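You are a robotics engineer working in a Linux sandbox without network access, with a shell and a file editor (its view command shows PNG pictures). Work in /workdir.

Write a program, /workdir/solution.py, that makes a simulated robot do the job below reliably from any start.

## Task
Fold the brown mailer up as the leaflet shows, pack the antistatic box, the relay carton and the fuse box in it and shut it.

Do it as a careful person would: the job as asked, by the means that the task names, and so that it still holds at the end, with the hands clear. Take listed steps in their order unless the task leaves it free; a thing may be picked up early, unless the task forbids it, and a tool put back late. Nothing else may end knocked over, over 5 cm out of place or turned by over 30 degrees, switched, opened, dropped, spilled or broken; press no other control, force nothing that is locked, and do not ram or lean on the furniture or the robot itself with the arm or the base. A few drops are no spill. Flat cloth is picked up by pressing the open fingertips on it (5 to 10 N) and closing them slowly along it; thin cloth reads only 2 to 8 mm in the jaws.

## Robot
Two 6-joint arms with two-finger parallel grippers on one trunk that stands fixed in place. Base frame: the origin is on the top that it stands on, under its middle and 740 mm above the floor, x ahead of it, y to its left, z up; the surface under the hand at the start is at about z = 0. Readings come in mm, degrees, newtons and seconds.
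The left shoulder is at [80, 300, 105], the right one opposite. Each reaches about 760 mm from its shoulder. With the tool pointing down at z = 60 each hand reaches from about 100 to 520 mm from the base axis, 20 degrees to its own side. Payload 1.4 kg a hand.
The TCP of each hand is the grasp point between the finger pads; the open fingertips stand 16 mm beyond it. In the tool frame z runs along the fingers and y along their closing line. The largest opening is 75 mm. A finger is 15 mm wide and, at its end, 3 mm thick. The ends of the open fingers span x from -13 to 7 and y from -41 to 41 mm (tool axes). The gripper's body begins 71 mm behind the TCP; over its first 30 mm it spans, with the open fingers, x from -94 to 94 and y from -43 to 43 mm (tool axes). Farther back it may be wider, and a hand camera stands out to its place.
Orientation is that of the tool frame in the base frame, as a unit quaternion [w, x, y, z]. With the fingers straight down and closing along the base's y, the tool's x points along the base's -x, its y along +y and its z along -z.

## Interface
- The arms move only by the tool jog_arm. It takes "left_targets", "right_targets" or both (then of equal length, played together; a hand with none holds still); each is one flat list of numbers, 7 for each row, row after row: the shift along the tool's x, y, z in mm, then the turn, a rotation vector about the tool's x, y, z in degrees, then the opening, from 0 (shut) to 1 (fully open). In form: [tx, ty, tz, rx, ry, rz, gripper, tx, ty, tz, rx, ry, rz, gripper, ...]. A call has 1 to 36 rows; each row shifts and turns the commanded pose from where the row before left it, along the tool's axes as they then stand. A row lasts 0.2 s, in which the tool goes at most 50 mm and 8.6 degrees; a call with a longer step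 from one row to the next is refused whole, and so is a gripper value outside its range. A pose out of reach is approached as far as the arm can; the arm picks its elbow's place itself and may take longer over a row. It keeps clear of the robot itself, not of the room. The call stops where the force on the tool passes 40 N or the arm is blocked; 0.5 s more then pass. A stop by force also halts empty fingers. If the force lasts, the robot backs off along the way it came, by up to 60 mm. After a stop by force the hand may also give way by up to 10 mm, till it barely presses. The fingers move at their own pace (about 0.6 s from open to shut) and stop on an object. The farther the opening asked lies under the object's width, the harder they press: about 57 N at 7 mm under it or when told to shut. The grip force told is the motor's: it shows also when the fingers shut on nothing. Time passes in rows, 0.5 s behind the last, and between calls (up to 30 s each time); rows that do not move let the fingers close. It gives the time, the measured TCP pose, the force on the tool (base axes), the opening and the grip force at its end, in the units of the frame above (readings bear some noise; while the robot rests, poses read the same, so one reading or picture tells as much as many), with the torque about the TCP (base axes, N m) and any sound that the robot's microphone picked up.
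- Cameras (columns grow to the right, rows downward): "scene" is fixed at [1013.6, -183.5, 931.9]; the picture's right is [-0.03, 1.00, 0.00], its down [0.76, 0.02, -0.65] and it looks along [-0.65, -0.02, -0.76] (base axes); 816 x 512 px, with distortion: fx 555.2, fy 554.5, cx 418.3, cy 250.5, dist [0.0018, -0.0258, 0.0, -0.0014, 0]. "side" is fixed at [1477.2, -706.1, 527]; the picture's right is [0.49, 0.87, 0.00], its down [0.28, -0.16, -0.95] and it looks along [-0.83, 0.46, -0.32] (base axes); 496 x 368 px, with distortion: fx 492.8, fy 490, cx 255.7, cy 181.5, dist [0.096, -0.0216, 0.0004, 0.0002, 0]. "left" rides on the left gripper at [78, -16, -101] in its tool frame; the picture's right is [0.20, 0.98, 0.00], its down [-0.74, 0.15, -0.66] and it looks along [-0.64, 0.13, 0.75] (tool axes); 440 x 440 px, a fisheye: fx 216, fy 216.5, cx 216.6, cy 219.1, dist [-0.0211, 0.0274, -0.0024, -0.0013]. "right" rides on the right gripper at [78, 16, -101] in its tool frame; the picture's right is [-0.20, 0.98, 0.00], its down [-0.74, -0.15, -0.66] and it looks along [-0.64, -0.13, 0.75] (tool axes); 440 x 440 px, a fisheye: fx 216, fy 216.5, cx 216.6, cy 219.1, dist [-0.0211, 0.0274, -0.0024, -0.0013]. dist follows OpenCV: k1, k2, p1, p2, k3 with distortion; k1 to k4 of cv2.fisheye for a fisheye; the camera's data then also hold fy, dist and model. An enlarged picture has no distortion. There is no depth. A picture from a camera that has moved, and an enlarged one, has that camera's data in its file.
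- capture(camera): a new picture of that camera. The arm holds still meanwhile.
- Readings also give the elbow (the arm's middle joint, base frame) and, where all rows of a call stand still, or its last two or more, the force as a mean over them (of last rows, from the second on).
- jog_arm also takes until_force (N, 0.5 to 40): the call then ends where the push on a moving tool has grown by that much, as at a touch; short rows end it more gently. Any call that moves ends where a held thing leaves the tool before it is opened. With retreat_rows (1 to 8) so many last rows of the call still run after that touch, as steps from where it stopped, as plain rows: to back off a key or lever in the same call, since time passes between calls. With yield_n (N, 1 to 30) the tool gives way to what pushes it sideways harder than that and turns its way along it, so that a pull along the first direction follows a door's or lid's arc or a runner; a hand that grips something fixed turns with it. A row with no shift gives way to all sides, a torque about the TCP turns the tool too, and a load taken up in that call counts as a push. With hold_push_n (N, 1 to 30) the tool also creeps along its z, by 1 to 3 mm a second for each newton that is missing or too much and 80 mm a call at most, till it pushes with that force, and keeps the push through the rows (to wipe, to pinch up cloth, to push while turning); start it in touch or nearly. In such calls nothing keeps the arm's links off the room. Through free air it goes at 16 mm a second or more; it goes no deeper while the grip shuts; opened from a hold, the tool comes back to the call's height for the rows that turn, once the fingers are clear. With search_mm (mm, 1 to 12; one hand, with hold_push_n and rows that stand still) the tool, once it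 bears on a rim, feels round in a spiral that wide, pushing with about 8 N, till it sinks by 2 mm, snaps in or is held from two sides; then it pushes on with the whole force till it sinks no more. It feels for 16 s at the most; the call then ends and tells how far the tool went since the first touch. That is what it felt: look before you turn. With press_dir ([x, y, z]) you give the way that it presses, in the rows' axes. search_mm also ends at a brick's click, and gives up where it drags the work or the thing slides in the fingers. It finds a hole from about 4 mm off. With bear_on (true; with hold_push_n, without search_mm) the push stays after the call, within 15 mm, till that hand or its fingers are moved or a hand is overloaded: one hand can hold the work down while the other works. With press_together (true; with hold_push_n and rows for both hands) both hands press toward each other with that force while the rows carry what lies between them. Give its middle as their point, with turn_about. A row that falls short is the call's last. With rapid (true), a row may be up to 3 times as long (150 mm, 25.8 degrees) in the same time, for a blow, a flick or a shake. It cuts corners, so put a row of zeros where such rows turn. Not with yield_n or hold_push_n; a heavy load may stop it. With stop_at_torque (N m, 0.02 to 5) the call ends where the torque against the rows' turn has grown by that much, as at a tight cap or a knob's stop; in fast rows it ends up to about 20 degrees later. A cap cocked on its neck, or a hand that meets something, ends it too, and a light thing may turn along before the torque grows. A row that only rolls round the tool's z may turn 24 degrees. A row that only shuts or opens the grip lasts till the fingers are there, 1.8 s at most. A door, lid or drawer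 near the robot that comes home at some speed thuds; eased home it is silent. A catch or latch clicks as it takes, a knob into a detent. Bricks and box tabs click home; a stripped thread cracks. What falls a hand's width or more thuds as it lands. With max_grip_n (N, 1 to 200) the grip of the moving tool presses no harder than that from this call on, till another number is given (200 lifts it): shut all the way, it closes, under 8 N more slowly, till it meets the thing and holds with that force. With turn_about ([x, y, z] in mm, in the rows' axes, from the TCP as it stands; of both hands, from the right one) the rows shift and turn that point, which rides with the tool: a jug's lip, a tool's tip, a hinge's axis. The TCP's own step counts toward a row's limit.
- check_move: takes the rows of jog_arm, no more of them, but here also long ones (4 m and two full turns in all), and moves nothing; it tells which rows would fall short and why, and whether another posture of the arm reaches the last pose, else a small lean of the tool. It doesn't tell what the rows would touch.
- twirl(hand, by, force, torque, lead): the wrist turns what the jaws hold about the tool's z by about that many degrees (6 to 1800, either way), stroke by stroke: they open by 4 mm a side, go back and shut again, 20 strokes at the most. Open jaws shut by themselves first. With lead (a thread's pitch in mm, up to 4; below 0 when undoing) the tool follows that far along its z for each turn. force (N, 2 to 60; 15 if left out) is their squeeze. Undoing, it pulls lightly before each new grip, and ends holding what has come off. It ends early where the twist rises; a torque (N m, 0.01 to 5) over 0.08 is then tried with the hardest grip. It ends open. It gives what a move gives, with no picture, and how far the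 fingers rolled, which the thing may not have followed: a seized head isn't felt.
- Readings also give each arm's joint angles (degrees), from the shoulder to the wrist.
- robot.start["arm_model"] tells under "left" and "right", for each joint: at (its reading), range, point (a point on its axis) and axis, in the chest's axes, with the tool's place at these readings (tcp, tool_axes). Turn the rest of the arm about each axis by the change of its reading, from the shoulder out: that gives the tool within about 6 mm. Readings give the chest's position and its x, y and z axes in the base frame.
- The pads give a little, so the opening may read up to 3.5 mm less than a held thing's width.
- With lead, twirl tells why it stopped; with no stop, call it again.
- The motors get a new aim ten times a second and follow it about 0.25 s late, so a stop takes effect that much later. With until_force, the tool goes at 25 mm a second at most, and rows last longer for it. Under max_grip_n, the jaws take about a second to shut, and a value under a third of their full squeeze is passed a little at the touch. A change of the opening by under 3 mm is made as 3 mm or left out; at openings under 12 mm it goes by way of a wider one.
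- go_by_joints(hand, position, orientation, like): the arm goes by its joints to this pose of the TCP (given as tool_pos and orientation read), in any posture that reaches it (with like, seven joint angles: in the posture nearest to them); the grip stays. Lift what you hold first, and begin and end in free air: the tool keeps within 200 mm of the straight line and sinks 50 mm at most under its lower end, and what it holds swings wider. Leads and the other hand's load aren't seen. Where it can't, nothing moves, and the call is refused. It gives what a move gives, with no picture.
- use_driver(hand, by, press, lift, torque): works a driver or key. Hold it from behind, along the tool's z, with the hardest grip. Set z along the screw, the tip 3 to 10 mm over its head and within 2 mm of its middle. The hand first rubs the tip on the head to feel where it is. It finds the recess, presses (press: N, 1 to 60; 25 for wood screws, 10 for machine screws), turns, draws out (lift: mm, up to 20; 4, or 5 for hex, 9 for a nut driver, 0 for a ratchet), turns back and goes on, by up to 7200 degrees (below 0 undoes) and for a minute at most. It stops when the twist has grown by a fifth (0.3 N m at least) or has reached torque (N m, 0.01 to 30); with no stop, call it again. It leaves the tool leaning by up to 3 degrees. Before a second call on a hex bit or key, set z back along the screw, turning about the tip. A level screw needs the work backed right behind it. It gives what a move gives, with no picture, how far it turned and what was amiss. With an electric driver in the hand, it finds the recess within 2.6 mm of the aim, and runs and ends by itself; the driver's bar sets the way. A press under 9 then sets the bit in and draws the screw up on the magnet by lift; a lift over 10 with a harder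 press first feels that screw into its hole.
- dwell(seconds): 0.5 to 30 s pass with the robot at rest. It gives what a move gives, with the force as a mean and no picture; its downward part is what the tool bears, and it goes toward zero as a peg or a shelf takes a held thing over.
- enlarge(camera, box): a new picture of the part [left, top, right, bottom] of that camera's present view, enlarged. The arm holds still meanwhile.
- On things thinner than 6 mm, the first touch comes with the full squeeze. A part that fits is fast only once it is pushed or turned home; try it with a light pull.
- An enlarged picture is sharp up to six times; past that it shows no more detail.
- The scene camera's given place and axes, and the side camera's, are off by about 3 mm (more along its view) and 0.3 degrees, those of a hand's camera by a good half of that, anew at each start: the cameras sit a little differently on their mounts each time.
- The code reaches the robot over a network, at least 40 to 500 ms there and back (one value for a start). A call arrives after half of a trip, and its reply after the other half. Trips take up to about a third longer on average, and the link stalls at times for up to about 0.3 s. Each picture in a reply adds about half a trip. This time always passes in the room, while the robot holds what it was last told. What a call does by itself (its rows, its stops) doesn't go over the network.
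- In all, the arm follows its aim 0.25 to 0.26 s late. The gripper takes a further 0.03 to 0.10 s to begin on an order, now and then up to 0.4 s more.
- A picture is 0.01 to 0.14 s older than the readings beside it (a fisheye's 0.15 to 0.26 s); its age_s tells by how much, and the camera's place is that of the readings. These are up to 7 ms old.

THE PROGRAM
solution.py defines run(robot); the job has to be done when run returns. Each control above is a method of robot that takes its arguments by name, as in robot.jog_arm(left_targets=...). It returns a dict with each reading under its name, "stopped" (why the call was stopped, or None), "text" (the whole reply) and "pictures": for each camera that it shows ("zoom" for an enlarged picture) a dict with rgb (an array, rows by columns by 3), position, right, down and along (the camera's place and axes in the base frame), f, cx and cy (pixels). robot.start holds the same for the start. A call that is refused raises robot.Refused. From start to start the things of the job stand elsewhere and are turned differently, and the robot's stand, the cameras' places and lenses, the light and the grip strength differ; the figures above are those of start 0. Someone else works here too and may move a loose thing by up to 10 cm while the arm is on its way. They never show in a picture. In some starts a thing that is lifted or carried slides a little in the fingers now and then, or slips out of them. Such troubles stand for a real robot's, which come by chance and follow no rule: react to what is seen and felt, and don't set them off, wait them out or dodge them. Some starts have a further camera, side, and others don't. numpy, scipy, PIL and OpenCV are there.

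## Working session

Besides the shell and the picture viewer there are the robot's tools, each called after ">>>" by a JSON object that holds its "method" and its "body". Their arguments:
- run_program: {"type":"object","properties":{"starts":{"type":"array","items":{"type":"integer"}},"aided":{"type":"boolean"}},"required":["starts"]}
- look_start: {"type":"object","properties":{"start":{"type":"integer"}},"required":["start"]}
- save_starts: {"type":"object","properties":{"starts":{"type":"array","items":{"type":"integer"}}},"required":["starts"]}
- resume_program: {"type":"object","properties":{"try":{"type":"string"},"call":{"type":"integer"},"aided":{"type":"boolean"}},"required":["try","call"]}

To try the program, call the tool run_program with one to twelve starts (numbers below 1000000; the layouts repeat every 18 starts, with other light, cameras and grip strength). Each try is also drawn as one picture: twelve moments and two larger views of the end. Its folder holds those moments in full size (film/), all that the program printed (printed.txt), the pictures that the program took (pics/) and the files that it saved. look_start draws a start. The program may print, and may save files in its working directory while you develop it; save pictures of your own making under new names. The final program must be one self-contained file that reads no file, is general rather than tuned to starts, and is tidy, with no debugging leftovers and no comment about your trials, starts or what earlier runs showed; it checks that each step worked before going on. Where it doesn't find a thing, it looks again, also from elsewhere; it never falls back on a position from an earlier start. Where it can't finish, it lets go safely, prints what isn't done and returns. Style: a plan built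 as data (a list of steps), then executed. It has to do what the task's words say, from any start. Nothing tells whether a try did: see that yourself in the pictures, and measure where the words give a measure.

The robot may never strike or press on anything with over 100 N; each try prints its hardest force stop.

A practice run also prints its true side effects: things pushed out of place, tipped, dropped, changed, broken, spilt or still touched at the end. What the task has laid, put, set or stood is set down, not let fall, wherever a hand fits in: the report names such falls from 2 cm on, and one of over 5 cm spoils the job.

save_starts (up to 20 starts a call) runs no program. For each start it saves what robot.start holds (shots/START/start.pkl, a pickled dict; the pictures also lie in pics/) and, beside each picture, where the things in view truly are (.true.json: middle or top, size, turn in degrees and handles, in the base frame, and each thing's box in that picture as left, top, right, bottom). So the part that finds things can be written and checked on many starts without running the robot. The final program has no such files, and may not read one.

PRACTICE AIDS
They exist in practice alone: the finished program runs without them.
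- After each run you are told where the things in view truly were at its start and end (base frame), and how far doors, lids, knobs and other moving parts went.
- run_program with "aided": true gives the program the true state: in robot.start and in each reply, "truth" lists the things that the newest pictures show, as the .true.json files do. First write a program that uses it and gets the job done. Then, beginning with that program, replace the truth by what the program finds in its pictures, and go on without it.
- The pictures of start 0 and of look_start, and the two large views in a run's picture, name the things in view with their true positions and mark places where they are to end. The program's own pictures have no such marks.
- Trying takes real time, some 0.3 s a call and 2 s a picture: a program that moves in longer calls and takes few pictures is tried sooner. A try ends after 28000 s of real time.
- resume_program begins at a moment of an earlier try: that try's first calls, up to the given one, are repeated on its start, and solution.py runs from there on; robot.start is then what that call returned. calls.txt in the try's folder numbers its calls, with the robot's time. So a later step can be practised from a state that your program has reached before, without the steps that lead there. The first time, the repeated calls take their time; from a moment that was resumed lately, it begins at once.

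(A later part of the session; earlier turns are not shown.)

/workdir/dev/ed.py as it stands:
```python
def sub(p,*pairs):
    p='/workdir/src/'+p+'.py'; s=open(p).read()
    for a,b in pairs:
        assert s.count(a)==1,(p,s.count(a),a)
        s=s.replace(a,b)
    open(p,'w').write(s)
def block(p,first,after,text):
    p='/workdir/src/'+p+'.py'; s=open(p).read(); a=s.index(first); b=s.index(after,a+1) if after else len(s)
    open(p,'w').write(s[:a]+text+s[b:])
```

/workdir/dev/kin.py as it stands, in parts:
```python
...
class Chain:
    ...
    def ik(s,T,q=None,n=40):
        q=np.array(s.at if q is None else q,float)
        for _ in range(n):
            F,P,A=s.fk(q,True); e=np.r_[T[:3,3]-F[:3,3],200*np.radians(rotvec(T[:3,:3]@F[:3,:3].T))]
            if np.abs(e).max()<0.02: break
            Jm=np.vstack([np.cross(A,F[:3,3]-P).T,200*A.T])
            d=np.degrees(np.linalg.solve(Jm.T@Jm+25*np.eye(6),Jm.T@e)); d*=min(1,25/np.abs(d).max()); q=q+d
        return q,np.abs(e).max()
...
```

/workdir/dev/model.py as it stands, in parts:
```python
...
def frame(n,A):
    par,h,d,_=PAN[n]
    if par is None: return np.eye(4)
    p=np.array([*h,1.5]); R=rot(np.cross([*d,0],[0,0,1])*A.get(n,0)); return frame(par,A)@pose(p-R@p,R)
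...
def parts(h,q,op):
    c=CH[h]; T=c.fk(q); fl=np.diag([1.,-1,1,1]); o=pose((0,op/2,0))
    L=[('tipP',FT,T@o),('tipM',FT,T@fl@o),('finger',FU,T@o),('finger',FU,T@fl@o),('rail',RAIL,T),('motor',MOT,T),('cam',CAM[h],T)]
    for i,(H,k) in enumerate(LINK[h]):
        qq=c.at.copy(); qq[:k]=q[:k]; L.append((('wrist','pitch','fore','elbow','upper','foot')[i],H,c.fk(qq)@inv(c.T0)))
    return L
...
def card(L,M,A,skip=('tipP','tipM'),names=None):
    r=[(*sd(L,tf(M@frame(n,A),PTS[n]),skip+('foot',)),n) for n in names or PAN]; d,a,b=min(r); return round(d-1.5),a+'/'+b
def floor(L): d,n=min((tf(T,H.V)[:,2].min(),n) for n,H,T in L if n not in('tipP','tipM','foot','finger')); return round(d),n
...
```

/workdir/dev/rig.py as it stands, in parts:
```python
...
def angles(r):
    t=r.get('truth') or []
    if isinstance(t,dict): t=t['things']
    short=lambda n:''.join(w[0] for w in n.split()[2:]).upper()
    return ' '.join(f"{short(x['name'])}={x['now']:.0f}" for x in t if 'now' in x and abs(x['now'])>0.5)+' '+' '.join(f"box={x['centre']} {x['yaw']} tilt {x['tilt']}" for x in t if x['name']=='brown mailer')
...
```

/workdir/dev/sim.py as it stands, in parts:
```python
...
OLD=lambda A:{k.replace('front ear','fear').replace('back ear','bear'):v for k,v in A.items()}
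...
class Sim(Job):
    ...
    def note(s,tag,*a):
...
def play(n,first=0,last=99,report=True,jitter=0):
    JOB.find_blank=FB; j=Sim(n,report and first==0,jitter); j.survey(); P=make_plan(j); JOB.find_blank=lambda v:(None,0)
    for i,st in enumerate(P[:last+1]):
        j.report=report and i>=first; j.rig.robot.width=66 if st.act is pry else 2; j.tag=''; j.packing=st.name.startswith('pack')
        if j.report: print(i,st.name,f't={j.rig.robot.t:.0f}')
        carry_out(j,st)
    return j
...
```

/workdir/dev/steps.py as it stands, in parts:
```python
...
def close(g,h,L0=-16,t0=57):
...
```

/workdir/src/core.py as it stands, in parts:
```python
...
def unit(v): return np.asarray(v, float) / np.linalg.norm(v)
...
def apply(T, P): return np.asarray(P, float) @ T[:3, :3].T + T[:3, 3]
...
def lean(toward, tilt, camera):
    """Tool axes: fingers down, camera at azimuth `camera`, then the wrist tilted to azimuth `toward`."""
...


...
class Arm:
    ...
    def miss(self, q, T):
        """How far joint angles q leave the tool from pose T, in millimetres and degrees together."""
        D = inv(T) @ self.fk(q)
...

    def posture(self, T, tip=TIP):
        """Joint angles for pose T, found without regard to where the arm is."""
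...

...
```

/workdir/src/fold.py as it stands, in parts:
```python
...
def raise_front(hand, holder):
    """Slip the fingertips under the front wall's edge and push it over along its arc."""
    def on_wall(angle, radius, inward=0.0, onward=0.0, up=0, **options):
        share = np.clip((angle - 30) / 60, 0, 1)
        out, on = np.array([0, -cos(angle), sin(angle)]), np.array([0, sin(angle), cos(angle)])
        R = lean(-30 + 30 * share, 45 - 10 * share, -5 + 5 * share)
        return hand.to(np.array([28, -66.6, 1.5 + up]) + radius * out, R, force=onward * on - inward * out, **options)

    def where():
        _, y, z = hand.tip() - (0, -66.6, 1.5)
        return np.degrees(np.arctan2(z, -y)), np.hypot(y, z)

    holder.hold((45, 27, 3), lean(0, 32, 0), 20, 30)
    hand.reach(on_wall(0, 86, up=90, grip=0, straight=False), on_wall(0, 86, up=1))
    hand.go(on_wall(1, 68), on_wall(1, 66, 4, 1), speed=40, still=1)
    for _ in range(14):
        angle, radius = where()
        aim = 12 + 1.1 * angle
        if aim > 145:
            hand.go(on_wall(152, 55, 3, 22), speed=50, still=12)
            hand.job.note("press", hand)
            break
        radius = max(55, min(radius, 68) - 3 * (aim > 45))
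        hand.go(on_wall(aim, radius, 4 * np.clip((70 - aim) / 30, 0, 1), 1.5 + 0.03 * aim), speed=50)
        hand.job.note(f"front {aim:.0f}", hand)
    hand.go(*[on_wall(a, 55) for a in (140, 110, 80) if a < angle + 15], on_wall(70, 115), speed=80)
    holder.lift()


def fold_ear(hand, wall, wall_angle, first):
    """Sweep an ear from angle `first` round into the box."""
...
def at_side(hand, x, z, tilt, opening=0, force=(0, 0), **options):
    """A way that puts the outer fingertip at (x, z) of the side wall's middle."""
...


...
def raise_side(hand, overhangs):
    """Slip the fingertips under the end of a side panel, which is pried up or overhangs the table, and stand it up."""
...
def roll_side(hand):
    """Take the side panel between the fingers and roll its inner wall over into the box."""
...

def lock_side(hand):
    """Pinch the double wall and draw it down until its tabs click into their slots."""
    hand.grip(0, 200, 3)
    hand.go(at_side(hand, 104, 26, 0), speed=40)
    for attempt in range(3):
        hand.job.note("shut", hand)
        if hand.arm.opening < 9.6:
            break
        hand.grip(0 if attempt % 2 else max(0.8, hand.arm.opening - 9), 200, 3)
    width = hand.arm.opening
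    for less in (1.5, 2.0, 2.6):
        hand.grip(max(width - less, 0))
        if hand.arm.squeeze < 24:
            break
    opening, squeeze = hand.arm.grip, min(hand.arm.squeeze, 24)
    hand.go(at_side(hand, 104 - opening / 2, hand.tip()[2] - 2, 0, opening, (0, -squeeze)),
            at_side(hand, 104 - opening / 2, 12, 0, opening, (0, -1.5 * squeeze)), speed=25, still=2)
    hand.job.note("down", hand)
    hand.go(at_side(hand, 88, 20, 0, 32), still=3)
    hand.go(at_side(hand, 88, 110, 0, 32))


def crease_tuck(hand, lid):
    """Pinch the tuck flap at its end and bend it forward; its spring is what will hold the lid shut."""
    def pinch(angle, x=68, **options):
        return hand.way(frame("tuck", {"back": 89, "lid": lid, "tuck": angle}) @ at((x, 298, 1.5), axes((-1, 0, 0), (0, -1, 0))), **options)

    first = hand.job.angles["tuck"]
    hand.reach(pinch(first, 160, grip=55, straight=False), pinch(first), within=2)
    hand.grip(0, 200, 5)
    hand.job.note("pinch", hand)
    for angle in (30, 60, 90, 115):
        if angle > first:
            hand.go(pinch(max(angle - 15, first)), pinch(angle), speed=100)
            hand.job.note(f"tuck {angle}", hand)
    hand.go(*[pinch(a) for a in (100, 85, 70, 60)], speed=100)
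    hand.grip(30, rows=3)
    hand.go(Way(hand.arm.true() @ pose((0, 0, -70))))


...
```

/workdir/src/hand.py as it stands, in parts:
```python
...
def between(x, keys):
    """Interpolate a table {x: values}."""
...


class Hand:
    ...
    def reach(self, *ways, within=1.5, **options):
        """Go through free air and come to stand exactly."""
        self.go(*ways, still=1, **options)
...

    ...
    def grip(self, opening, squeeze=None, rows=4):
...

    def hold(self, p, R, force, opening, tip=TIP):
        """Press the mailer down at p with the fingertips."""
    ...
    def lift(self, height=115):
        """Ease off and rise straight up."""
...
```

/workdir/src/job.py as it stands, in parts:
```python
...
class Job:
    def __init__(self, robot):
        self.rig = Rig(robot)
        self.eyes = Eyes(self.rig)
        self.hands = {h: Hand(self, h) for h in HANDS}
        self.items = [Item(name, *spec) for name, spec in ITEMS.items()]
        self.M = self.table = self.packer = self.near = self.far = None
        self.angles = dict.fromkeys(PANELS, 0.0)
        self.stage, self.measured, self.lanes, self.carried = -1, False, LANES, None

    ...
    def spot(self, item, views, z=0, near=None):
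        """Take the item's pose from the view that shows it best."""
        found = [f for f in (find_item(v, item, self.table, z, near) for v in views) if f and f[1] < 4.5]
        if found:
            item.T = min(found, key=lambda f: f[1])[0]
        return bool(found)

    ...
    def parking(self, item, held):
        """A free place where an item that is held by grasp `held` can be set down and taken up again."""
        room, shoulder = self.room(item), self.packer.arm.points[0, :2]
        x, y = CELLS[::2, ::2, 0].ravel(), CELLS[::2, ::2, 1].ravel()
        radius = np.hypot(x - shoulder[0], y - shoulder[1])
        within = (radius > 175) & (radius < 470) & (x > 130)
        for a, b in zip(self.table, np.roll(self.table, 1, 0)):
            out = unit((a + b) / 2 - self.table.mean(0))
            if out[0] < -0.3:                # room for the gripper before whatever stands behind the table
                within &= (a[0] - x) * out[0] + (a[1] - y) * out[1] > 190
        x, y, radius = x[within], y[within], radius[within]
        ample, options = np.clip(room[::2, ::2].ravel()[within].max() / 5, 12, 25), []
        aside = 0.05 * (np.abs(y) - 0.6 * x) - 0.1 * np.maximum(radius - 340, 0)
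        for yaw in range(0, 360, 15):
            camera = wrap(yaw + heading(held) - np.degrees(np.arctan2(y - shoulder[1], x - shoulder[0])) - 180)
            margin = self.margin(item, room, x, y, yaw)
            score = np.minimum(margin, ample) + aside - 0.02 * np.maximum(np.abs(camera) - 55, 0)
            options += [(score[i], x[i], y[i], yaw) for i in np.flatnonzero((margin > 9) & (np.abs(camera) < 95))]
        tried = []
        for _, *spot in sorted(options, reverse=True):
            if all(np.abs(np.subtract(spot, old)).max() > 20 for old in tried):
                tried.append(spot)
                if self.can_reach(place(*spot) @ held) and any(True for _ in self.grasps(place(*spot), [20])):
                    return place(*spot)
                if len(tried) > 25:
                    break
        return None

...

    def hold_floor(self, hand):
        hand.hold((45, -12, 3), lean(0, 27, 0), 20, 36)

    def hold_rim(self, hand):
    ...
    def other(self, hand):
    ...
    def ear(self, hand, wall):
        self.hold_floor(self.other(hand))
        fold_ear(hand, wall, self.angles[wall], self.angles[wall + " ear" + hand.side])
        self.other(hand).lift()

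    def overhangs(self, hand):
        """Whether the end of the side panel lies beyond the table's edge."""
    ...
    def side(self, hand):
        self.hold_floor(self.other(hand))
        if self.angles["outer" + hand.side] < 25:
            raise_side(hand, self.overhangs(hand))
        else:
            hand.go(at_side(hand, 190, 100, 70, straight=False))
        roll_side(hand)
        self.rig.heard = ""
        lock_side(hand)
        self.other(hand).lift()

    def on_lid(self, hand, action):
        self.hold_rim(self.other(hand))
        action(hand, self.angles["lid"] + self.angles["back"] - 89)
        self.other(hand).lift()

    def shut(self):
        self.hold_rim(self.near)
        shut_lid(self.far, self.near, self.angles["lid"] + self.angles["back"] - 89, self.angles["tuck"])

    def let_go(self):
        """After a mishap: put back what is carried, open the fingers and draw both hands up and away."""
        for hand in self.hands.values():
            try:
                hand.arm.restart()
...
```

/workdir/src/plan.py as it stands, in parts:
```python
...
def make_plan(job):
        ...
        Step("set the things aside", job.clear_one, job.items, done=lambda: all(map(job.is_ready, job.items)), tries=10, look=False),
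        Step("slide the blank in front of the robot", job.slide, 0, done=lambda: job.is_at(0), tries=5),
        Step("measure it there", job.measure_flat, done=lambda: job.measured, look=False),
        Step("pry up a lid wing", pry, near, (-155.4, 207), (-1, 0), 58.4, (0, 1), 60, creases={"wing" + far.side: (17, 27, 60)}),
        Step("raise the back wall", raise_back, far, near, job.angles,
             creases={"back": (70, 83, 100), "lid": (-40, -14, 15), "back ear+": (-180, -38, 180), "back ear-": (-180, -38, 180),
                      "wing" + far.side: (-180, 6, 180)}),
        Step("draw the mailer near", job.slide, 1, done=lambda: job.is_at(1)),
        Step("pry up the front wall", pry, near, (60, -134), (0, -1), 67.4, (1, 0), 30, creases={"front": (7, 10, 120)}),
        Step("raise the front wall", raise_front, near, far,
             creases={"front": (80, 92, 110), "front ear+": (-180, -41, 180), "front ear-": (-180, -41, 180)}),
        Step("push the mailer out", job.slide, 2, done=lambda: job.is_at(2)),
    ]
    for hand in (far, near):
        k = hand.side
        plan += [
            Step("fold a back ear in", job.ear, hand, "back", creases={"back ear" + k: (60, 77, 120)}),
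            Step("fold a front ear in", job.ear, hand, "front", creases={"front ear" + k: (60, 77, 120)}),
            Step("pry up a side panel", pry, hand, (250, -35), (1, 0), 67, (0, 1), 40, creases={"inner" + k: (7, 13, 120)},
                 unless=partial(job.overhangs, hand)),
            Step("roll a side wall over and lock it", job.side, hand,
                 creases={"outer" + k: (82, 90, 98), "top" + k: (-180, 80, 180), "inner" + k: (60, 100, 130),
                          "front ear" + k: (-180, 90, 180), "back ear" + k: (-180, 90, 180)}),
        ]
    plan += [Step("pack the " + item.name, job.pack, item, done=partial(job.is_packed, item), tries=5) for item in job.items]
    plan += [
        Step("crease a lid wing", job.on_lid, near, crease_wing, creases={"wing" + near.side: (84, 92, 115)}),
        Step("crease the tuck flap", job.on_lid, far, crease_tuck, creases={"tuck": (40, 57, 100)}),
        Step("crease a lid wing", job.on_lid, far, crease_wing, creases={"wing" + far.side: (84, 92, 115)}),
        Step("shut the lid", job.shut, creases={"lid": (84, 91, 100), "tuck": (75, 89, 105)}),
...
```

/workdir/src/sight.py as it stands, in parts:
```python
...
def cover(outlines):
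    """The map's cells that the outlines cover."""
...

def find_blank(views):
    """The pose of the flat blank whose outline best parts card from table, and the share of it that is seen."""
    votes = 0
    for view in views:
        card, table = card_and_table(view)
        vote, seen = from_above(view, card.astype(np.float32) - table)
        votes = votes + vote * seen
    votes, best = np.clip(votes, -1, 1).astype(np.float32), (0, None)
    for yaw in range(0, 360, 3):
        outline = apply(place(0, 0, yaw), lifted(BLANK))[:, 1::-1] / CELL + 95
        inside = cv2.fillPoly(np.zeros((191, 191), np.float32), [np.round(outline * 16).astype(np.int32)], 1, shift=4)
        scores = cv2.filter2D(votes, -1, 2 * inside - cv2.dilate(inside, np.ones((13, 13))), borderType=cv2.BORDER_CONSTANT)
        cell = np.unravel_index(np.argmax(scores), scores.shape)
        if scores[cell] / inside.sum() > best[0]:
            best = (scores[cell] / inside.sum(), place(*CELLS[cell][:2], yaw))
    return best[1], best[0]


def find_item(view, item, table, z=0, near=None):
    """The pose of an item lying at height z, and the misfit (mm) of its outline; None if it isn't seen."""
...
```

```bash
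cd /workdir; cat solution.py; grep -A21 '^#6' runs/060_start1/out.txt | cut -c1-140; echo; grep -A20 '^#7' runs/060_start5/out.txt | cut -c1-140 | head -9; echo; grep -A14 '^#0' runs/060_start8/out.txt | cut -c1-200
```

```text
import sys; sys.path.insert(0,'/workdir/dev')
from tap import *
def run(robot): go(robot)
#6 pry up the front wall c154 t=274
   . pry down c159 l(60,-107,0) e(0,-0,-1) o74.5 g0 F60.4,-144.5,-1.9/60.1,-70.1,2.1 B=82 (0.0,0.0,0.0)
   . pry shut c160 l(60,-110,-0) e(-0,-3,-1) o62.7 g9 F60.1,-141.2,-2.0/59.8,-78.6,1.2 B=82 (0.2,-6.0,0.0)
   . pry 10 c161 l(59,-109,7) e(-0,1,-1) o62.7 g8 F59.4,-139.9,12.3/59.3,-77.9,2.5 F=11 B=82 (0.2,-6.0,0.0)
   . pry 30 c162 l(60,-104,18) e(1,1,-1) o62.7 g8 F60.5,-132.0,33.1/60.2,-76.9,3.3 F=31 B=82 (0.2,-6.0,0.0)
 look10 t=304 M=(300,32,87) moved(0.2,-5.0,0.0) F=9
#7 raise the front wall c169 t=304
   . front 14 c177 l(28,-135,8) e(0,-2,-10) o0.0 g39 F=13 (0.0,0.0,0.0)
   . front 18 c178 l(28,-134,12) e(0,-3,-11) o0.0 g38 F=16 (0.0,0.0,0.0)
   . front 21 c179 l(28,-133,14) e(0,-3,-12) o0.0 g38 F=18 (0.0,0.0,0.0)
   . front 24 c180 l(28,-132,17) e(0,-4,-12) o0.0 g39 F=20 (0.0,0.0,0.0)
   . front 26 c181 l(28,-132,18) e(0,-5,-13) o0.0 g39 F=22 (0.0,0.0,0.0)
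   . front 28 c182 l(28,-131,19) e(0,-5,-14) o0.0 g39 F=22 (0.0,0.0,0.0)
   . front 29 c183 l(28,-131,19) e(0,-6,-14) o0.0 g39 F=23 (0.0,0.0,0.0)
   . front 29 c184 l(28,-131,19) e(0,-6,-15) o0.0 g39 F=23 (0.0,0.0,0.0)
   . front 29 c185 l(28,-131,19) e(0,-6,-14) o0.0 g39 F=23 (0.0,0.0,0.0)
   . front 29 c186 l(28,-131,19) e(0,-6,-14) o0.0 g39 F=23 (0.0,0.0,0.0)
   . front 29 c187 l(28,-131,19) e(0,-6,-15) o0.0 g38 F=23 (0.0,0.0,0.0)
   . front 29 c188 l(28,-131,19) e(0,-6,-14) o0.0 g38 F=23 (0.0,0.0,0.0)
   . front 29 c189 l(28,-131,19) e(0,-6,-14) o0.0 g39 F=23 (0.0,0.0,0.0)
   . front 29 c190 l(28,-131,19) e(0,-6,-14) o0.0 g39 F=23 (0.0,0.0,0.0)
 look11 t=343 M=(300,32,87) moved(0.0,0.0,0.0) F=14 FE+=1 FE-=0

#7 raise the front wall c224 t=364
   . front 15 c233 r(28,-134,11) e(-0,-2,-8) o0.0 g40 F=12 (0.0,0.0,0.0)
   . front 21 c234 r(28,-133,15) e(0,-3,-11) o0.0 g40 F=15 (0.1,1.0,0.0)
   . front 24 c235 r(28,-132,18) e(0,-4,-11) o0.0 g40 F=18 (0.1,1.0,0.0)
   . front 27 c236 r(28,-131,20) e(-0,-5,-13) o0.0 g40 F=20 (0.1,1.0,0.0)
   . front 30 c237 r(28,-131,21) e(-0,-6,-13) o0.0 g40 F=21 (0.1,1.0,0.0)
   . front 31 c238 r(28,-131,22) e(0,-6,-14) o0.0 g40 F=22 (0.1,1.0,0.0)
   . front 32 c239 r(28,-130,22) e(0,-7,-15) o0.0 g40 F=22 (0.1,1.0,0.0)
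   . front 31 c240 r(28,-131,22) e(0,-7,-15) o0.0 g40 F=22 (0.1,1.0,0.0)

#0 set the things aside c15 t=14
  spot relay right 1 347,-275,9,178,0 (10.6,-2.5,-1.1)
  NOTE c33 the right forearm leant on something, up to 33 N / stopped in row 10 (right hand): the arm was blocked (forearm on something outside); the commanded pose is now the measu
set the things aside: the arm stopped: stopped in row 10 (right hand): the arm was blocked (forearm on something outside); the commanded pose is now the measured one
  NOTE c35 the right forearm leant on something, up to 4 N
  NOTE c39 the right forearm leant on something, up to 9 N
  NOTE c41 the right forearm leant on something, up to 4 N
  NOTE c42 the right forearm leant on something, up to 34 N
  NOTE c43 the right forearm leant on something, up to 30 N
  NOTE c44 the right forearm leant on something, up to 25 N
  NOTE c45 the right forearm leant on something, up to 24 N
  spot fuse  False 146,-729,121
  NOTE c47 the right forearm leant on something, up to 23 N
  NOTE c48 the right forearm leant on something, up to 14 N / stopped in row 2 (right hand): the arm was blocked; the commanded pose is now the measured one
set the things aside: the arm stopped: stopped in row 2 (right hand): the arm was blocked; the commanded pose is now the measured one
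```

```bash
cd /workdir; sed -n '/^#7/,/^#10/p;/^#11/,/^#13/p;/^#16/,/^#17/p' runs/060_start3/out.txt | grep -v 'slide\|pry ' | cut -c1-150; sed -n '/def front/,/^def /p' dev/steps.py
```

```text
#7 raise the front wall c173 t=361
 look12 t=383 M=(291,32,88) moved(0.1,0.1,-1.5)
   . front 16 c194 l(30,-123,19) e(2,1,1) o0.0 g38 F=19 (0.0,0.0,-0.0)
   . front 30 c195 l(31,-119,26) e(3,-1,-6) o0.0 g38 F=26 (-0.1,1.0,-0.0)
   . front 39 c196 l(33,-116,30) e(5,-5,-8) o0.0 g38 F=29 (0.9,2.0,1.0)
   . front 45 c197 l(34,-114,34) e(6,-6,-8) o0.0 g38 F=32 (0.8,3.0,1.0)
   . front 50 c198 l(34,-112,37) e(6,-10,-6) o0.0 g38 F=36 (0.8,3.0,1.0)
   . front 54 c199 l(34,-109,41) e(6,-10,-5) o0.0 g38 F=39 (0.8,3.0,1.0)
   . front 59 c200 l(34,-105,45) e(6,-10,-4) o0.0 g38 F=44 (0.8,3.0,2.0)
   . front 65 c201 l(34,-100,50) e(6,-11,-1) o0.0 g38 F=50 (0.8,3.0,2.0)
   . front 73 c202 l(34,-92,57) e(6,-9,2) o0.0 g39 F=60 (0.8,3.0,2.0)
   . front 84 c203 l(34,-79,63) e(6,-6,4) o0.0 g38 F=72 (0.8,3.0,2.0)
   . front 98 c204 l(32,-56,65) e(4,2,5) o0.0 g39 F=93 (0.8,3.0,2.0)
   . front 122 c205 l(32,-23,47) e(4,11,-7) o0.0 g38 F=129 (0.8,3.0,2.0)
   . press c206 l(36,-8,18) e(8,10,-10) o0.0 g38 FE+=-74 F=160 FE-=-74 (1.8,4.1,2.0)
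 look13 t=438 M=(287,34,90) moved(1.8,4.1,2.0) F=90 FE+=-38 FE-=-38
#8 push the mailer out c214 t=438
 look14 t=461 M=(360,35,90) moved(-0.0,-3.8,0.4)
#9 fold a back ear in c226 t=461
   . back ear 5 c232 r(154,72,36) e(2,-1,4) o0.0 g39 B=110 BE-=-7 (0.0,0.0,-0.0)
   . back ear 50 c233 r(146,53,40) e(6,13,3) o0.0 g39 B=118 BE-=4 (0.0,0.0,-0.0)
   . back ear 110 c234 r(106,36,50) e(10,10,11) o0.0 g39 B=125 BE-=1 (3.0,-1.9,1.0)
   . back ear 145 c235 r(86,39,50) e(15,-0,13) o0.0 g39 B=124 BE-=1 (23.0,-0.6,1.0)
 look15 t=498 M=(360,58,91) moved(23.0,-0.6,1.0) BE-=-10
   . back ear 5 c250 r(154,57,33) e(3,-12,-0) o0.0 g35 B=85 BE-=24 (0.0,0.0,-0.0)
   . back ear 50 c251 r(138,32,35) e(-2,-3,3) o0.0 g35 BE-=48 (0.0,0.0,-0.0)
   . back ear 110 c252 r(92,21,37) e(-3,1,5) o0.0 g35 BE-=102 (0.0,0.0,-0.0)
   . back ear 145 c253 r(69,38,34) e(-2,4,2) o0.0 g35 B=82 BE-=141 (0.0,0.0,-0.0)
 look16 t=532 M=(360,58,91) moved(0.0,0.0,-0.0) BE-=72
#10 fold a front ear in c263 t=532
 look18 t=593 M=(360,51,91) moved(-7.0,0.0,-0.0) I-=8
#12 roll a side wall over and lock it c293 t=593
   . in c298 r(229,-7,17) e(11,-1,-4) o0.0 g39 t-=5 I-=20 (0.0,0.0,-0.0)
   . raised c299 r(84,-8,113) e(-2,-2,7) o0.0 g39 BE-=88 O-=82 FE-=88 t-=17 I-=27 (0.0,0.0,-0.0)
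   . again c305 r(100,-6,73) e(-1,-0,3) o31.9 g0 F107.7,-6.1,59.0/93.2,-6.2,87.5 BE-=90 O-=90 FE-=90 t-=11 I-=17 (0.0,0.0,-0.0)
   . over 86 c306 r(98,-6,72) e(-4,0,2) o31.9 g0 F105.7,-6.0,57.9/91.0,-5.9,86.2 BE-=90 O-=90 FE-=90 t-=14 I-=20 (0.0,0.0,-0.0)
   . over 80 c307 r(95,-6,68) e(-4,0,1) o31.9 g0 F105.3,-5.8,56.4/83.9,-5.4,80.1 BE-=93 O-=91 FE-=93 t-=34 I-=29 (0.0,0.0,-0.0)
   . over 71 c308 r(91,-7,58) e(-6,-1,-3) o32.3 g1 F104.0,-6.7,48.9/77.9,-6.3,67.8 BE-=94 O-=91 FE-=94 t-=67 I-=31 (0.0,0.0,-0.0)
   . over 60 c309 r(90,-7,53) e(-8,-1,1) o32.3 g1 F104.3,-6.8,45.4/75.9,-6.6,60.9 BE-=94 O-=91 FE-=94 t-=72 I-=43 (1.0,0.0,-0.0)
   . over 45 c310 r(88,-7,43) e(-7,-1,3) o31.9 g2 F103.2,-6.8,39.2/72.5,-6.8,47.7 BE-=94 O-=91 FE-=94 t-=76 I-=62 (1.0,0.0,-0.0)
   . over 32 c311 r(87,-7,36) e(-10,-1,6) o31.9 g2 F103.2,-7.2,34.0/71.6,-7.1,38.0 BE-=93 O-=91 FE-=93 t-=76 I-=70 (1.0,0.0,-0.0)
   . in c312 r(90,-9,19) e(-10,-3,-0) o31.9 g1 F105.5,-8.6,20.4/73.7,-8.6,18.3 BE-=92 O-=90 FE-=92 t-=84 I-=75 (1.0,0.0,-0.0)
   . shut c314 r(101,-10,19) e(-5,-4,-7) o8.4 g45 BE-=90 O-=90 FE-=90 t-=62 I-=117 (2.0,-1.0,-0.0)
   . down c316 r(102,-9,14) e(-4,-3,2) o8.7 g24 BE-=90 O-=90 FE-=90 t-=75 I-=105 (2.0,-1.0,-0.0)
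 look19 t=655 M=(362,53,91) moved(2.0,-2.0,-0.0) O-=90 t-=73 I-=106 FE-=90 BE-=90
#13 fold a back ear in c325 t=655
#16 roll a side wall over and lock it c375 t=755
   . in c384 l(220,-8,23) e(2,-2,2) o0.0 g39 O+=4 t+=6 I+=23 (0.0,0.0,-0.0)
   . raised c385 l(86,-7,110) e(-0,-1,4) o0.0 g40 O+=89 t+=8 I+=25 FE+=89 B=84 t-=54 I-=92 (0.0,0.0,-0.0)
   . again c391 l(104,-8,74) e(3,-2,3) o31.9 g0 F111.2,-7.8,59.8/96.6,-8.1,88.1 O+=90 t+=9 I+=23 BE+=90 FE+=90 B=84 t-=54 I-=92 (0.0,0.0,-0.0)
   . over 86 c392 l(102,-8,73) e(0,-2,3) o31.9 g0 F109.8,-7.8,58.9/95.1,-7.9,87.2 O+=90 t+=11 I+=26 BE+=90 FE+=90 B=84 t-=54 I-=92 (0.0,0.0,-0.0)
   . over 80 c393 l(98,-9,69) e(-1,-3,2) o31.9 g0 F108.5,-8.5,57.3/87.0,-8.7,80.9 O+=91 t+=34 I+=32 BE+=96 FE+=96 B=84 t-=54 I-=92 (0.0,0.0,-0.0)
   . over 71 c394 l(92,-8,59) e(-6,-2,-2) o32.3 g1 F104.7,-8.1,49.5/78.5,-7.8,68.4 O+=90 t+=70 I+=31 BE+=90 FE+=90 B=84 t-=54 I-=92 (0.0,0.0,-0.0)
   . over 60 c395 l(91,-8,53) e(-8,-2,1) o32.3 g1 F104.7,-8.0,45.2/76.5,-7.6,60.9 O+=90 t+=79 I+=36 BE+=90 FE+=90 B=84 t-=54 I-=92 (0.0,0.0,-0.0)
   . over 45 c396 l(86,-8,46) e(-8,-2,5) o32.3 g2 F102.0,-7.8,41.1/71.0,-7.7,50.1 O+=90 t+=87 I+=43 BE+=90 FE+=90 B=84 t-=54 I-=92 (0.0,0.0,-0.0)
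   . over 32 c397 l(86,-8,37) e(-12,-2,7) o32.3 g2 F101.5,-7.8,34.8/69.5,-7.9,39.4 O+=90 t+=90 I+=51 BE+=90 FE+=90 B=84 t-=54 I-=92 (0.0,0.0,-0.0)
   . in c398 l(87,-8,22) e(-12,-2,2) o32.3 g1 F103.6,-8.2,22.5/71.4,-8.3,20.8 O+=90 t+=92 I+=63 BE+=90 FE+=90 B=84 t-=54 I-=92 (0.0,0.0,-0.0)
   . shut c400 l(100,-10,24) e(-6,-4,-2) o8.4 g47 O+=90 t+=63 I+=117 BE+=90 FE+=90 B=84 t-=54 I-=92 (-1.0,-1.0,-0.0)
   . down c402 l(101,-9,16) e(-5,-3,4) o8.7 g24 O+=90 t+=77 I+=103 BE+=90 FE+=90 B=84 t-=54 I-=92 (-1.0,-1.0,-0.0)
  NOTE c403 stopped in row 2 (left hand): the force on the tool passed its limit at 40 N (the readings are from after the stop); the commanded pose is
roll a side wall over and lock it: the arm stopped: stopped in row 2 (left hand): the force on the tool passed its limit at 40 N (the readings are fro
 look23 t=826 M=(359,22,88) moved(-37.0,4.0,-3.0) O+=90 t+=76 I+=103 FE+=90 BE+=90
#17 pack the antistatic box c416 t=826
def front(g,h="right",X=-28,N=22):
    def R(th): s=np.clip((th-30)/60,0,1); return lean(210-30*s,45-10*s,185-5*s)
    def P(th,rho): return np.array([X,-66.6-rho*cos(th),1.5+rho*sin(th)])
    def polar():
        p=apply(inv(g.M),g.arm[h].tip()); return np.degrees(np.arctan2(p[2]-1.5,-66.6-p[1])),np.hypot(p[2]-1.5,-66.6-p[1])
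    def F(th,r,t): return g.W([0,r*cos(th)+t*sin(th),-r*sin(th)+t*cos(th)])
    p=P(0,86)
    g.move(**{h:[Way(g.at(p+[0,0,80],R(0)),0,straight=False),g.at(p+[0,0,1],R(0))]},still=1); g.settle(h); g.tell('by',h,show='FW')
    g.move(**{h:[g.at(P(1,68),R(0)),Way(g.at(P(1,66),R(0)),force=F(10,4,1))]},speed=40,still=1); g.tell('on',h,show='FW')
    for i in range(14):
        th,rho=polar(); t=th+12+0.1*th; rho=max(55,min(rho,68)-(3 if t>45 else 0))
        if t>145: break
        g.move(**{h:Way(g.at(P(t,rho),R(t)),force=F(t,4*np.clip((70-t)/30,0,1),1.5+0.03*t))},speed=50); g.tell(f'front {t:.0f} {rho:.0f}',h,show='FW LFE')
    if th>100:
        T=g.at(P(152,55),R(158)); g.move(**{h:Way(T,force=F(160,0,N))},speed=50,still=12); g.tell('press',h,show='FW LFE RFE'); g.look()
        g.move(**{h:[g.at(P(th,55),R(th)) for th in(140,110,80)]+[g.at(P(70,110),R(90))]},speed=80); g.look()
SIDE={'left':1,'right':-1}; OTHER={'left':'right','right':'left'}
def ml(s,az,t,xa): return lean(az,t,xa) if s>0 else lean(180-az,t,180-xa)
```

```bash
cd /workdir; for d in runs/060_start*; do echo $d; for f in $d/step*.pkl; do i=$(basename $f .pkl | cut -c5- | sed 's/^0//'); echo -n "$i:$(date -r $f +%H:%M:%S)/$(grep "^#$i " $d/out.txt | sed 's/.*t=//') "; done; echo; done; ls -la --time-style=full-iso runs/060_start3 | awk '{print $7,$9}' | sed -n '4,8p'
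```

```text
runs/060_start1
0:06:14:05/13 1:06:16:02/105 2:06:16:46/126 3:06:17:41/146 4:06:18:33/186 5:06:21:01/255 6:06:21:45/274 7:06:22:32/304 
runs/060_start3
0:06:14:09/16 1:06:16:11/111 2:06:16:59/133 3:06:18:02/158 4:06:18:58/203 5:06:21:32/277 6:06:22:14/298 7:06:23:51/361 8:06:25:51/438 9:06:26:27/461 10:06:28:07/532 11:06:28:59/566 12:06:29:32/593 13:06:31:27/655 14:06:32:33/692 15:06:33:29/727 16:06:34:11/755 17:06:36:20/826 18:06:37:43/883 19:06:39:07/940 20:06:40:39/1003 
runs/060_start5
0:06:14:07/12 1:06:17:00/133 2:06:19:08/193 3:06:19:59/211 4:06:20:47/248 5:06:23:26/317 6:06:24:04/335 7:06:24:45/364 
runs/060_start8
0:06:14:06/14 
00:00:00.000000000 calls.txt
06:46:23.808270564 film
00:00:00.000000000 film.png
06:14:06.832357551 look01.pkl
06:14:23.396691163 look02.pkl
```

```bash
cd /workdir; sed -n '/^#20/,/look30/p' runs/060_start3/out.txt | cut -c1-150; cd dev; python - <<'E'
from ed import *
block('fold','    for _ in range(14):\n        angle, radius = where()','    hand.go(*[on_wall(a, 55)','''    angle, extra = 0, 1.5
    for _ in range(20):
        before, (angle, radius) = angle, where()
        aim, extra = 12 + 1.1 * angle, np.clip(extra + 0.2 * (8 - angle + before), 0, 7)
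        if aim > 145:
            hand.go(on_wall(152, 55, 3, 20), speed=50, still=12)
            hand.job.note("press", hand)
            break
        radius = max(55, min(radius, 68) - 3 * (aim > 45))
        hand.go(on_wall(aim, radius, 4 * np.clip((70 - aim) / 30, 0, 1), 1.5 + 0.03 * aim + extra), speed=50)
        hand.job.note(f"front {aim:.0f}", hand)
''')
block('fold','def lock_side(','def crease_tuck(','''def lock_side(hand):
    """Pinch the double wall and draw it down over the slots, then press on its top until the tabs click."""
    hand.grip(0, 200, 3)
    hand.go(at_side(hand, 104, 26, 0), speed=40)
    for attempt in range(3):
        hand.job.note("shut", hand)
        if hand.arm.opening < 9.6:
            break
        hand.grip(0 if attempt % 2 else max(0.8, hand.arm.opening - 9), 200, 3)
    width = hand.arm.opening
    for less in (1.5, 2.0, 2.6):
        hand.grip(max(width - less, 0))
        if hand.arm.squeeze < 24:
            break
    opening, squeeze = hand.arm.grip, min(hand.arm.squeeze, 22)
    hand.go(at_side(hand, 104 - opening / 2, hand.tip()[2] - 2, 0, opening, (0, -squeeze)),
            at_side(hand, 104 - opening / 2, 12, 0, opening, (0, -1.25 * squeeze)), speed=25, still=2)
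    hand.job.note("down", hand)
    middle = hand.tip()[0]
    hand.go(hand.to((middle, -6, 14), lean(0, 0, 90), 24), still=3)
    hand.go(hand.to((middle - 3, -6, 100), lean(0, 0, 90)))
    hand.grip(0, rows=2)
    top = lambda z, force: hand.to((middle - 0.5, -6, z), lean(0, 0, 90), force=-force * UP)
    hand.reach(top(80, 0))
    for force in (22, 30):
        if hand.rig.heard.count("click") < 2:
            hand.go(top(71, 0 if force < 30 else 22), top(71, force), speed=40, still=3)
            hand.job.note("top", hand)
    hand.lift()


''')
sub('job',('''    def hold_floor(self, hand):
        hand.hold((45, -12, 3), lean(0, 27, 0), 20, 36)
''','''    def hold_floor(self, hand, y=-12):
        hand.hold((45, y, 3), lean(0, 27, 0), 20, 36)
'''),('''        self.hold_floor(self.other(hand))
        fold_ear(''','''        loose = wall == "back" and self.angles["outer" + self.other(hand).side] < 60
        self.hold_floor(self.other(hand), 24 if loose else -12)      # there a finger keeps the wall from tipping in
        fold_ear('''),
('''        if self.angles["outer" + hand.side] < 25:
            raise_side(hand, self.overhangs(hand))
        else:
            hand.go(at_side(hand, 190, 100, 70, straight=False))
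        roll_side(hand)
        self.rig.heard = ""
        lock_side(hand)
        self.other(hand).lift()
''','''        self.rig.heard = ""
        if self.angles["outer" + hand.side] > 80 and self.angles["inner" + hand.side] > 80:
            hand.reach(at_side(hand, 85, 110, 0, 36, straight=False), at_side(hand, 85, 22, 0, 36))
        else:
            if self.angles["outer" + hand.side] < 25:
                raise_side(hand, self.overhangs(hand))
            else:
                hand.go(at_side(hand, 190, 100, 70, straight=False))
            roll_side(hand)
        lock_side(hand)
        self.other(hand).lift()
        self.locks[hand.side] += max(self.rig.heard.count("click"), 0.7)

    def is_locked(self, hand):
        """Both tabs have clicked, or the wall has been pressed home three times."""
        return self.locks[hand.side] >= 2
'''),
("        self.angles = dict.fromkeys(PANELS, 0.0)\n","        self.angles, self.locks = dict.fromkeys(PANELS, 0.0), {\"+\": 0, \"-\": 0}\n"),
('''        for a, b in zip(self.table, np.roll(self.table, 1, 0)):
            out = unit((a + b) / 2 - self.table.mean(0))
            if out[0] < -0.3:                # room for the gripper before whatever stands behind the table
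                within &= (a[0] - x) * out[0] + (a[1] - y) * out[1] > 190
''',''),
("within = (radius > 175) & (radius < 470) & (x > 130)\n","within = (radius > 175) & (radius < 470) & (x > 130) & (cover([front_part(self.table, 190)])[::2, ::2].ravel() > 0)\n"),
('''        """Take the item's pose from the view that shows it best."""
        found = [f for f in (find_item(v, item, self.table, z, near) for v in views) if f and f[1] < 4.5]
        if found:
            item.T = min(found, key=lambda f: f[1])[0]
''','''        """Take the item's pose from the best of those views that agree on it."""
        found = [f for f in (find_item(v, item, front_part(self.table, 150), z, near) for v in views) if f and f[1] < 4.5]
        backers = lambda T: sum(np.linalg.norm(T[:3, 3] - other[:3, 3]) < 25 for other, _ in found)
        if found:
            item.T = min(found, key=lambda f: f[1] - 1.5 * backers(f[0]))[0]
'''))
sub('sight',('def find_blank(','''def front_part(table, margin):
    """The table less a margin along its rear edges, behind which the room may stand close."""
    corners = np.array(table, float)
    for i in range(4):
        out = unit((table[i] + table[i - 1]) / 2 - table.mean(0))
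        corners[[i, i - 1]] -= margin * out * (out[0] < -0.3)
    return corners


def find_blank('''))
sub('plan',('''job.side, hand,
''','''job.side, hand, done=partial(job.is_locked, hand), tries=4,
'''),("67.4, (1, 0), 30","67.4, (1, 0), 36, 30"))
E
cd ..; grep -n '67.4' src/plan.py; sed -i 's/s.rig.robot.width=66 if st.act is pry/XX/; s/j.rig.robot.width=66 if st.act is pry/j.rig.robot.width=60 if st.act is pry/' dev/sim.py; python dev/sim.py 1 6 12;  python dev/sim.py 0 6 6
```

```text
#20 crease a lid wing c527 t=1003
   . wing 15 c534 l(141,108,107) e(0,-6,-2) o65.7 g0 F141.6,78.6,121.8/141.1,137.7,93.1 W+=10 t-=48 I-=72 (1.1,-1.9,-2.0)
   . wing 45 c535 l(131,91,116) e(-0,-3,-2) o65.7 g0 F130.5,61.7,130.2/130.6,121.2,102.3 W+=7 BE-=88 t-=48 I-=72 (4.4,-7.8,-4.0)
   . wing 75 c536 l(109,84,121) e(-2,1,-2) o65.7 g0 F109.1,54.0,134.6/109.0,114.0,107.9 L=-8 BE-=88 O-=42 t-=49 I-=72 (6.7,-13.7,-7.0)
   . wing 105 c537 l(84,86,120) e(-4,5,-4) o65.7 g0 F84.1,55.8,133.4/84.9,116.2,107.4 B=91 W+=4 L=-8 BE-=88 O-=42 t-=49 I-=72 (6.9,-16.7,-8.0)
   . wing 135 c538 l(65,98,113) e(-3,8,-7) o65.7 g0 F64.1,68.1,125.7/66.2,128.8,100.8 B=91 L=-12 BE-=88 O-=41 t-=50 I-=72 (6.9,-16.7,-8.0)
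   . pinch c540 l(67,90,116) e(-1,-1,-5) o9.5 g0 B=91 L=-12 BE-=88 O-=40 t-=50 I-=72 (6.9,-17.7,-9.0)
 look30 t=1045 M=(377,28,78) moved(8.0,-19.6,-10.0) W+=2
30:        Step("pry up the front wall", pry, near, (60, -134), (0, -1), 67.4, (1, 0), 36, 30, creases={"front": (7, 10, 120)}),
6 pry up the front wall t=196
7 raise the front wall t=216
  [92 ] r FREE card(6, rail/lid)@17/17
  [100 front 57] l  other(17, rail/wrist)@3/3
  [101 front 75] l  other(13, rail/wrist)@4/4
  [102 front 94] l  other(12, finger/rail)@3/3
  [103 front 116] l  other(8, finger/rail)@3/3
  [104 front 139] l  other(4, finger/finger)@9/9
  [105 press] l  other(5, finger/finger)@1/18
8 push the mailer out t=254
  [111 ] l  card(-10, finger/fear+)@10/10
  [111 ] r  card(-10, finger/fear-)@9/10
  [112 slide [140   0   3] [-140    0    3] [ 0. -0.  0.] [0. 0. 0.] z [np.float64(3.0), np.float64(3.0)]] l  card(-10, finger/fear+)@1/10
  [112 slide [140   0   3] [-140    0    3] [ 0. -0.  0.] [0. 0. 0.] z [np.float64(3.0), np.float64(3.0)]] r  card(-10, finger/fear-)@1/10
9 fold a back ear in t=269
  [114 ] l FREE card(7, finger/lid)@17/17
  [116 ] r FREE card(-1, finger/wing-)@14/14
  [120 back ear 50] r  card(-6, finger/bear-)@5/6
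  [121 back ear 110] r  card(-9, finger/bear-)@4/4
  [122 back ear 145] r  card(-8, finger/bear-)@1/8
10 fold a front ear in t=297
  [130 ] r FREE card(1, finger/fear-)@10/10
  [133 front ear 50] r  card(-6, finger/fear-)@5/6
  [134 front ear 110] r  card(-8, finger/fear-)@4/4
  [135 front ear 145] r  card(-7, finger/fear-)@1/8
11 pry up a side panel t=324
12 roll a side wall over and lock it t=340
  [154 raised] r  card(-10, finger/inner-)@3/6
  [157 raised] r  card(-8, finger/inner-)@3/3
  [158 raised] r  card(-11, finger/inner-)@1/3
  [159 raised] r  card(-13, rail/inner-)@2/2
  [165 over 45] r  card(-2, finger/fear-)@2/2
  [166 over 32] r  card(-6, finger/fear-)@3/3
  [167 in] r  card(-9, finger/inner-)@1/1
  [168 in] r  card(-7, finger/fear-)@3/4
  [169 shut] r  card(-7, finger/fear-)@1/1
  [170 shut] r  card(-10, finger/front)@13/13
  [171 down] r  card(-9, finger/front)@1/2
  [184 top] r FREE card(-2, finger/front)@10/10
  [185 top] r  card(-5, finger/top-)@1/1
  [186 top] r  card(-5, finger/top-)@1/1
  [187 shut] r  card(-5, finger/top-)@1/1
  [188 shut] r  card(-10, finger/front)@13/13
  [189 down] r  card(-9, finger/front)@1/2
  [202 top] r FREE card(-2, finger/front)@10/10
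  [203 top] r  card(-5, finger/top-)@1/1
  [204 top] r  card(-5, finger/top-)@1/1
  [205 shut] r  card(-5, finger/top-)@1/1
  [206 shut] r  card(-10, finger/front)@13/13
  [207 down] r  card(-9, finger/front)@1/2
6 pry up the front wall t=175
```

```bash
cd /workdir; sed -n '/^def card/,/^def /p;/^def parts/,/^def /p' dev/model.py | head -40; cat > dev/t9.py <<'E'
from sim import *
j=play(1,99,8,report=False); h=j.far; j.stage=2
def clr(way,A,only):
    q=h.arm.ik(way.T,h.arm.posture(way.T)); P=model.parts(h.name,q,0); return P,q
import model
def test(keys,A):
    out=[]
    for ang,rad,gap in((-38,66,16),(-38,55,8),(-28,50,6),(-10,46,5),(5,46,5),(35,46,5),(70,46,5),(110,46,5),(145,46,5)):
        toward,tilt,camera,height=between(ang,keys); F=frame('back ear+',{'back':A['back'],'back ear+':ang})
        w=h.to(apply(F,(105+rad,66.6+height,-gap)),lean(toward,tilt,camera)); q=h.arm.posture(w.T); P=model.parts(h.name,q,0)
        S=OLD({**j.angles,**A,'back ear-':-90 if ang>0 else 90})
        pan={k:v for k,v in model.panels(S).items() if k in('wing-','lid')}
        old=model.panels; model.panels=lambda a:pan; c=model.card(P,j.M,S,skip=()); model.panels=old
        out.append(f'{ang}:{c[0]}/{model.floor(P)[0]}/{h.arm.miss(q,w.T):.0f}')
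    print(A,' '.join(out))
K0={-40: (-5, 58, 32, 31), 0: (-5, 58, 45, 32), 45: (-5, 56, 65, 32), 135: (-8, 56, 65, 32)}
for K in (K0,{-40: (-5, 62, 55, 28), 0: (-5, 62, 60, 28), 45: (-5, 58, 65, 30), 135: (-8, 56, 65, 32)},{-40: (-5, 60, 75, 28), 0: (-5, 60, 75, 28), 45: (-5, 58, 75, 30), 135: (-8, 56, 65, 32)},{-40: (0, 64, 90, 26), 0: (0, 64, 90, 26), 45: (-5, 58, 75, 30), 135: (-8, 56, 65, 32)}):
    print(K)
    for A in(dict(back=83,lid=-14),dict(back=78,lid=-21),dict(back=92,lid=-14)): test(K,A)
E
python dev/t9.py
```

```text
def parts(h,q,op):
    c=CH[h]; T=c.fk(q); fl=np.diag([1.,-1,1,1]); o=pose((0,op/2,0))
    L=[('tipP',FT,T@o),('tipM',FT,T@fl@o),('finger',FU,T@o),('finger',FU,T@fl@o),('rail',RAIL,T),('motor',MOT,T),('cam',CAM[h],T)]
    for i,(H,k) in enumerate(LINK[h]):
        qq=c.at.copy(); qq[:k]=q[:k]; L.append((('wrist','pitch','fore','elbow','upper','foot')[i],H,c.fk(qq)@inv(c.T0)))
    return L
MAST=[('mast',Hull(cyl((0,0,0),(0,0,60),50)),np.eye(4)),('pole',Hull(cyl((0,0,0),(0,0,700),20)),np.eye(4))]
def sd(L,P,skip=()):
def card(L,M,A,skip=('tipP','tipM'),names=None):
    r=[(*sd(L,tf(M@frame(n,A),PTS[n]),skip+('foot',)),n) for n in names or PAN]; d,a,b=min(r); return round(d-1.5),a+'/'+b
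def floor(L): d,n=min((tf(T,H.V)[:,2].min(),n) for n,H,T in L if n not in('tipP','tipM','foot','finger')); return round(d),n
{-40: (-5, 58, 32, 31), 0: (-5, 58, 45, 32), 45: (-5, 56, 65, 32), 135: (-8, 56, 65, 32)}Traceback (most recent call last):
  File "/workdir/dev/t9.py", line 19, in <module>
    for A in(dict(back=83,lid=-14),dict(back=78,lid=-21),dict(back=92,lid=-14)): test(K,A)
                                                                                 ~~~~^^^^^
  File "/workdir/dev/t9.py", line 12, in test
    pan={k:v for k,v in model.panels(S).items() if k in('wing-','lid')}
                        ^^^^^^^^^^^^
AttributeError: module 'model' has no attribute 'panels'
```

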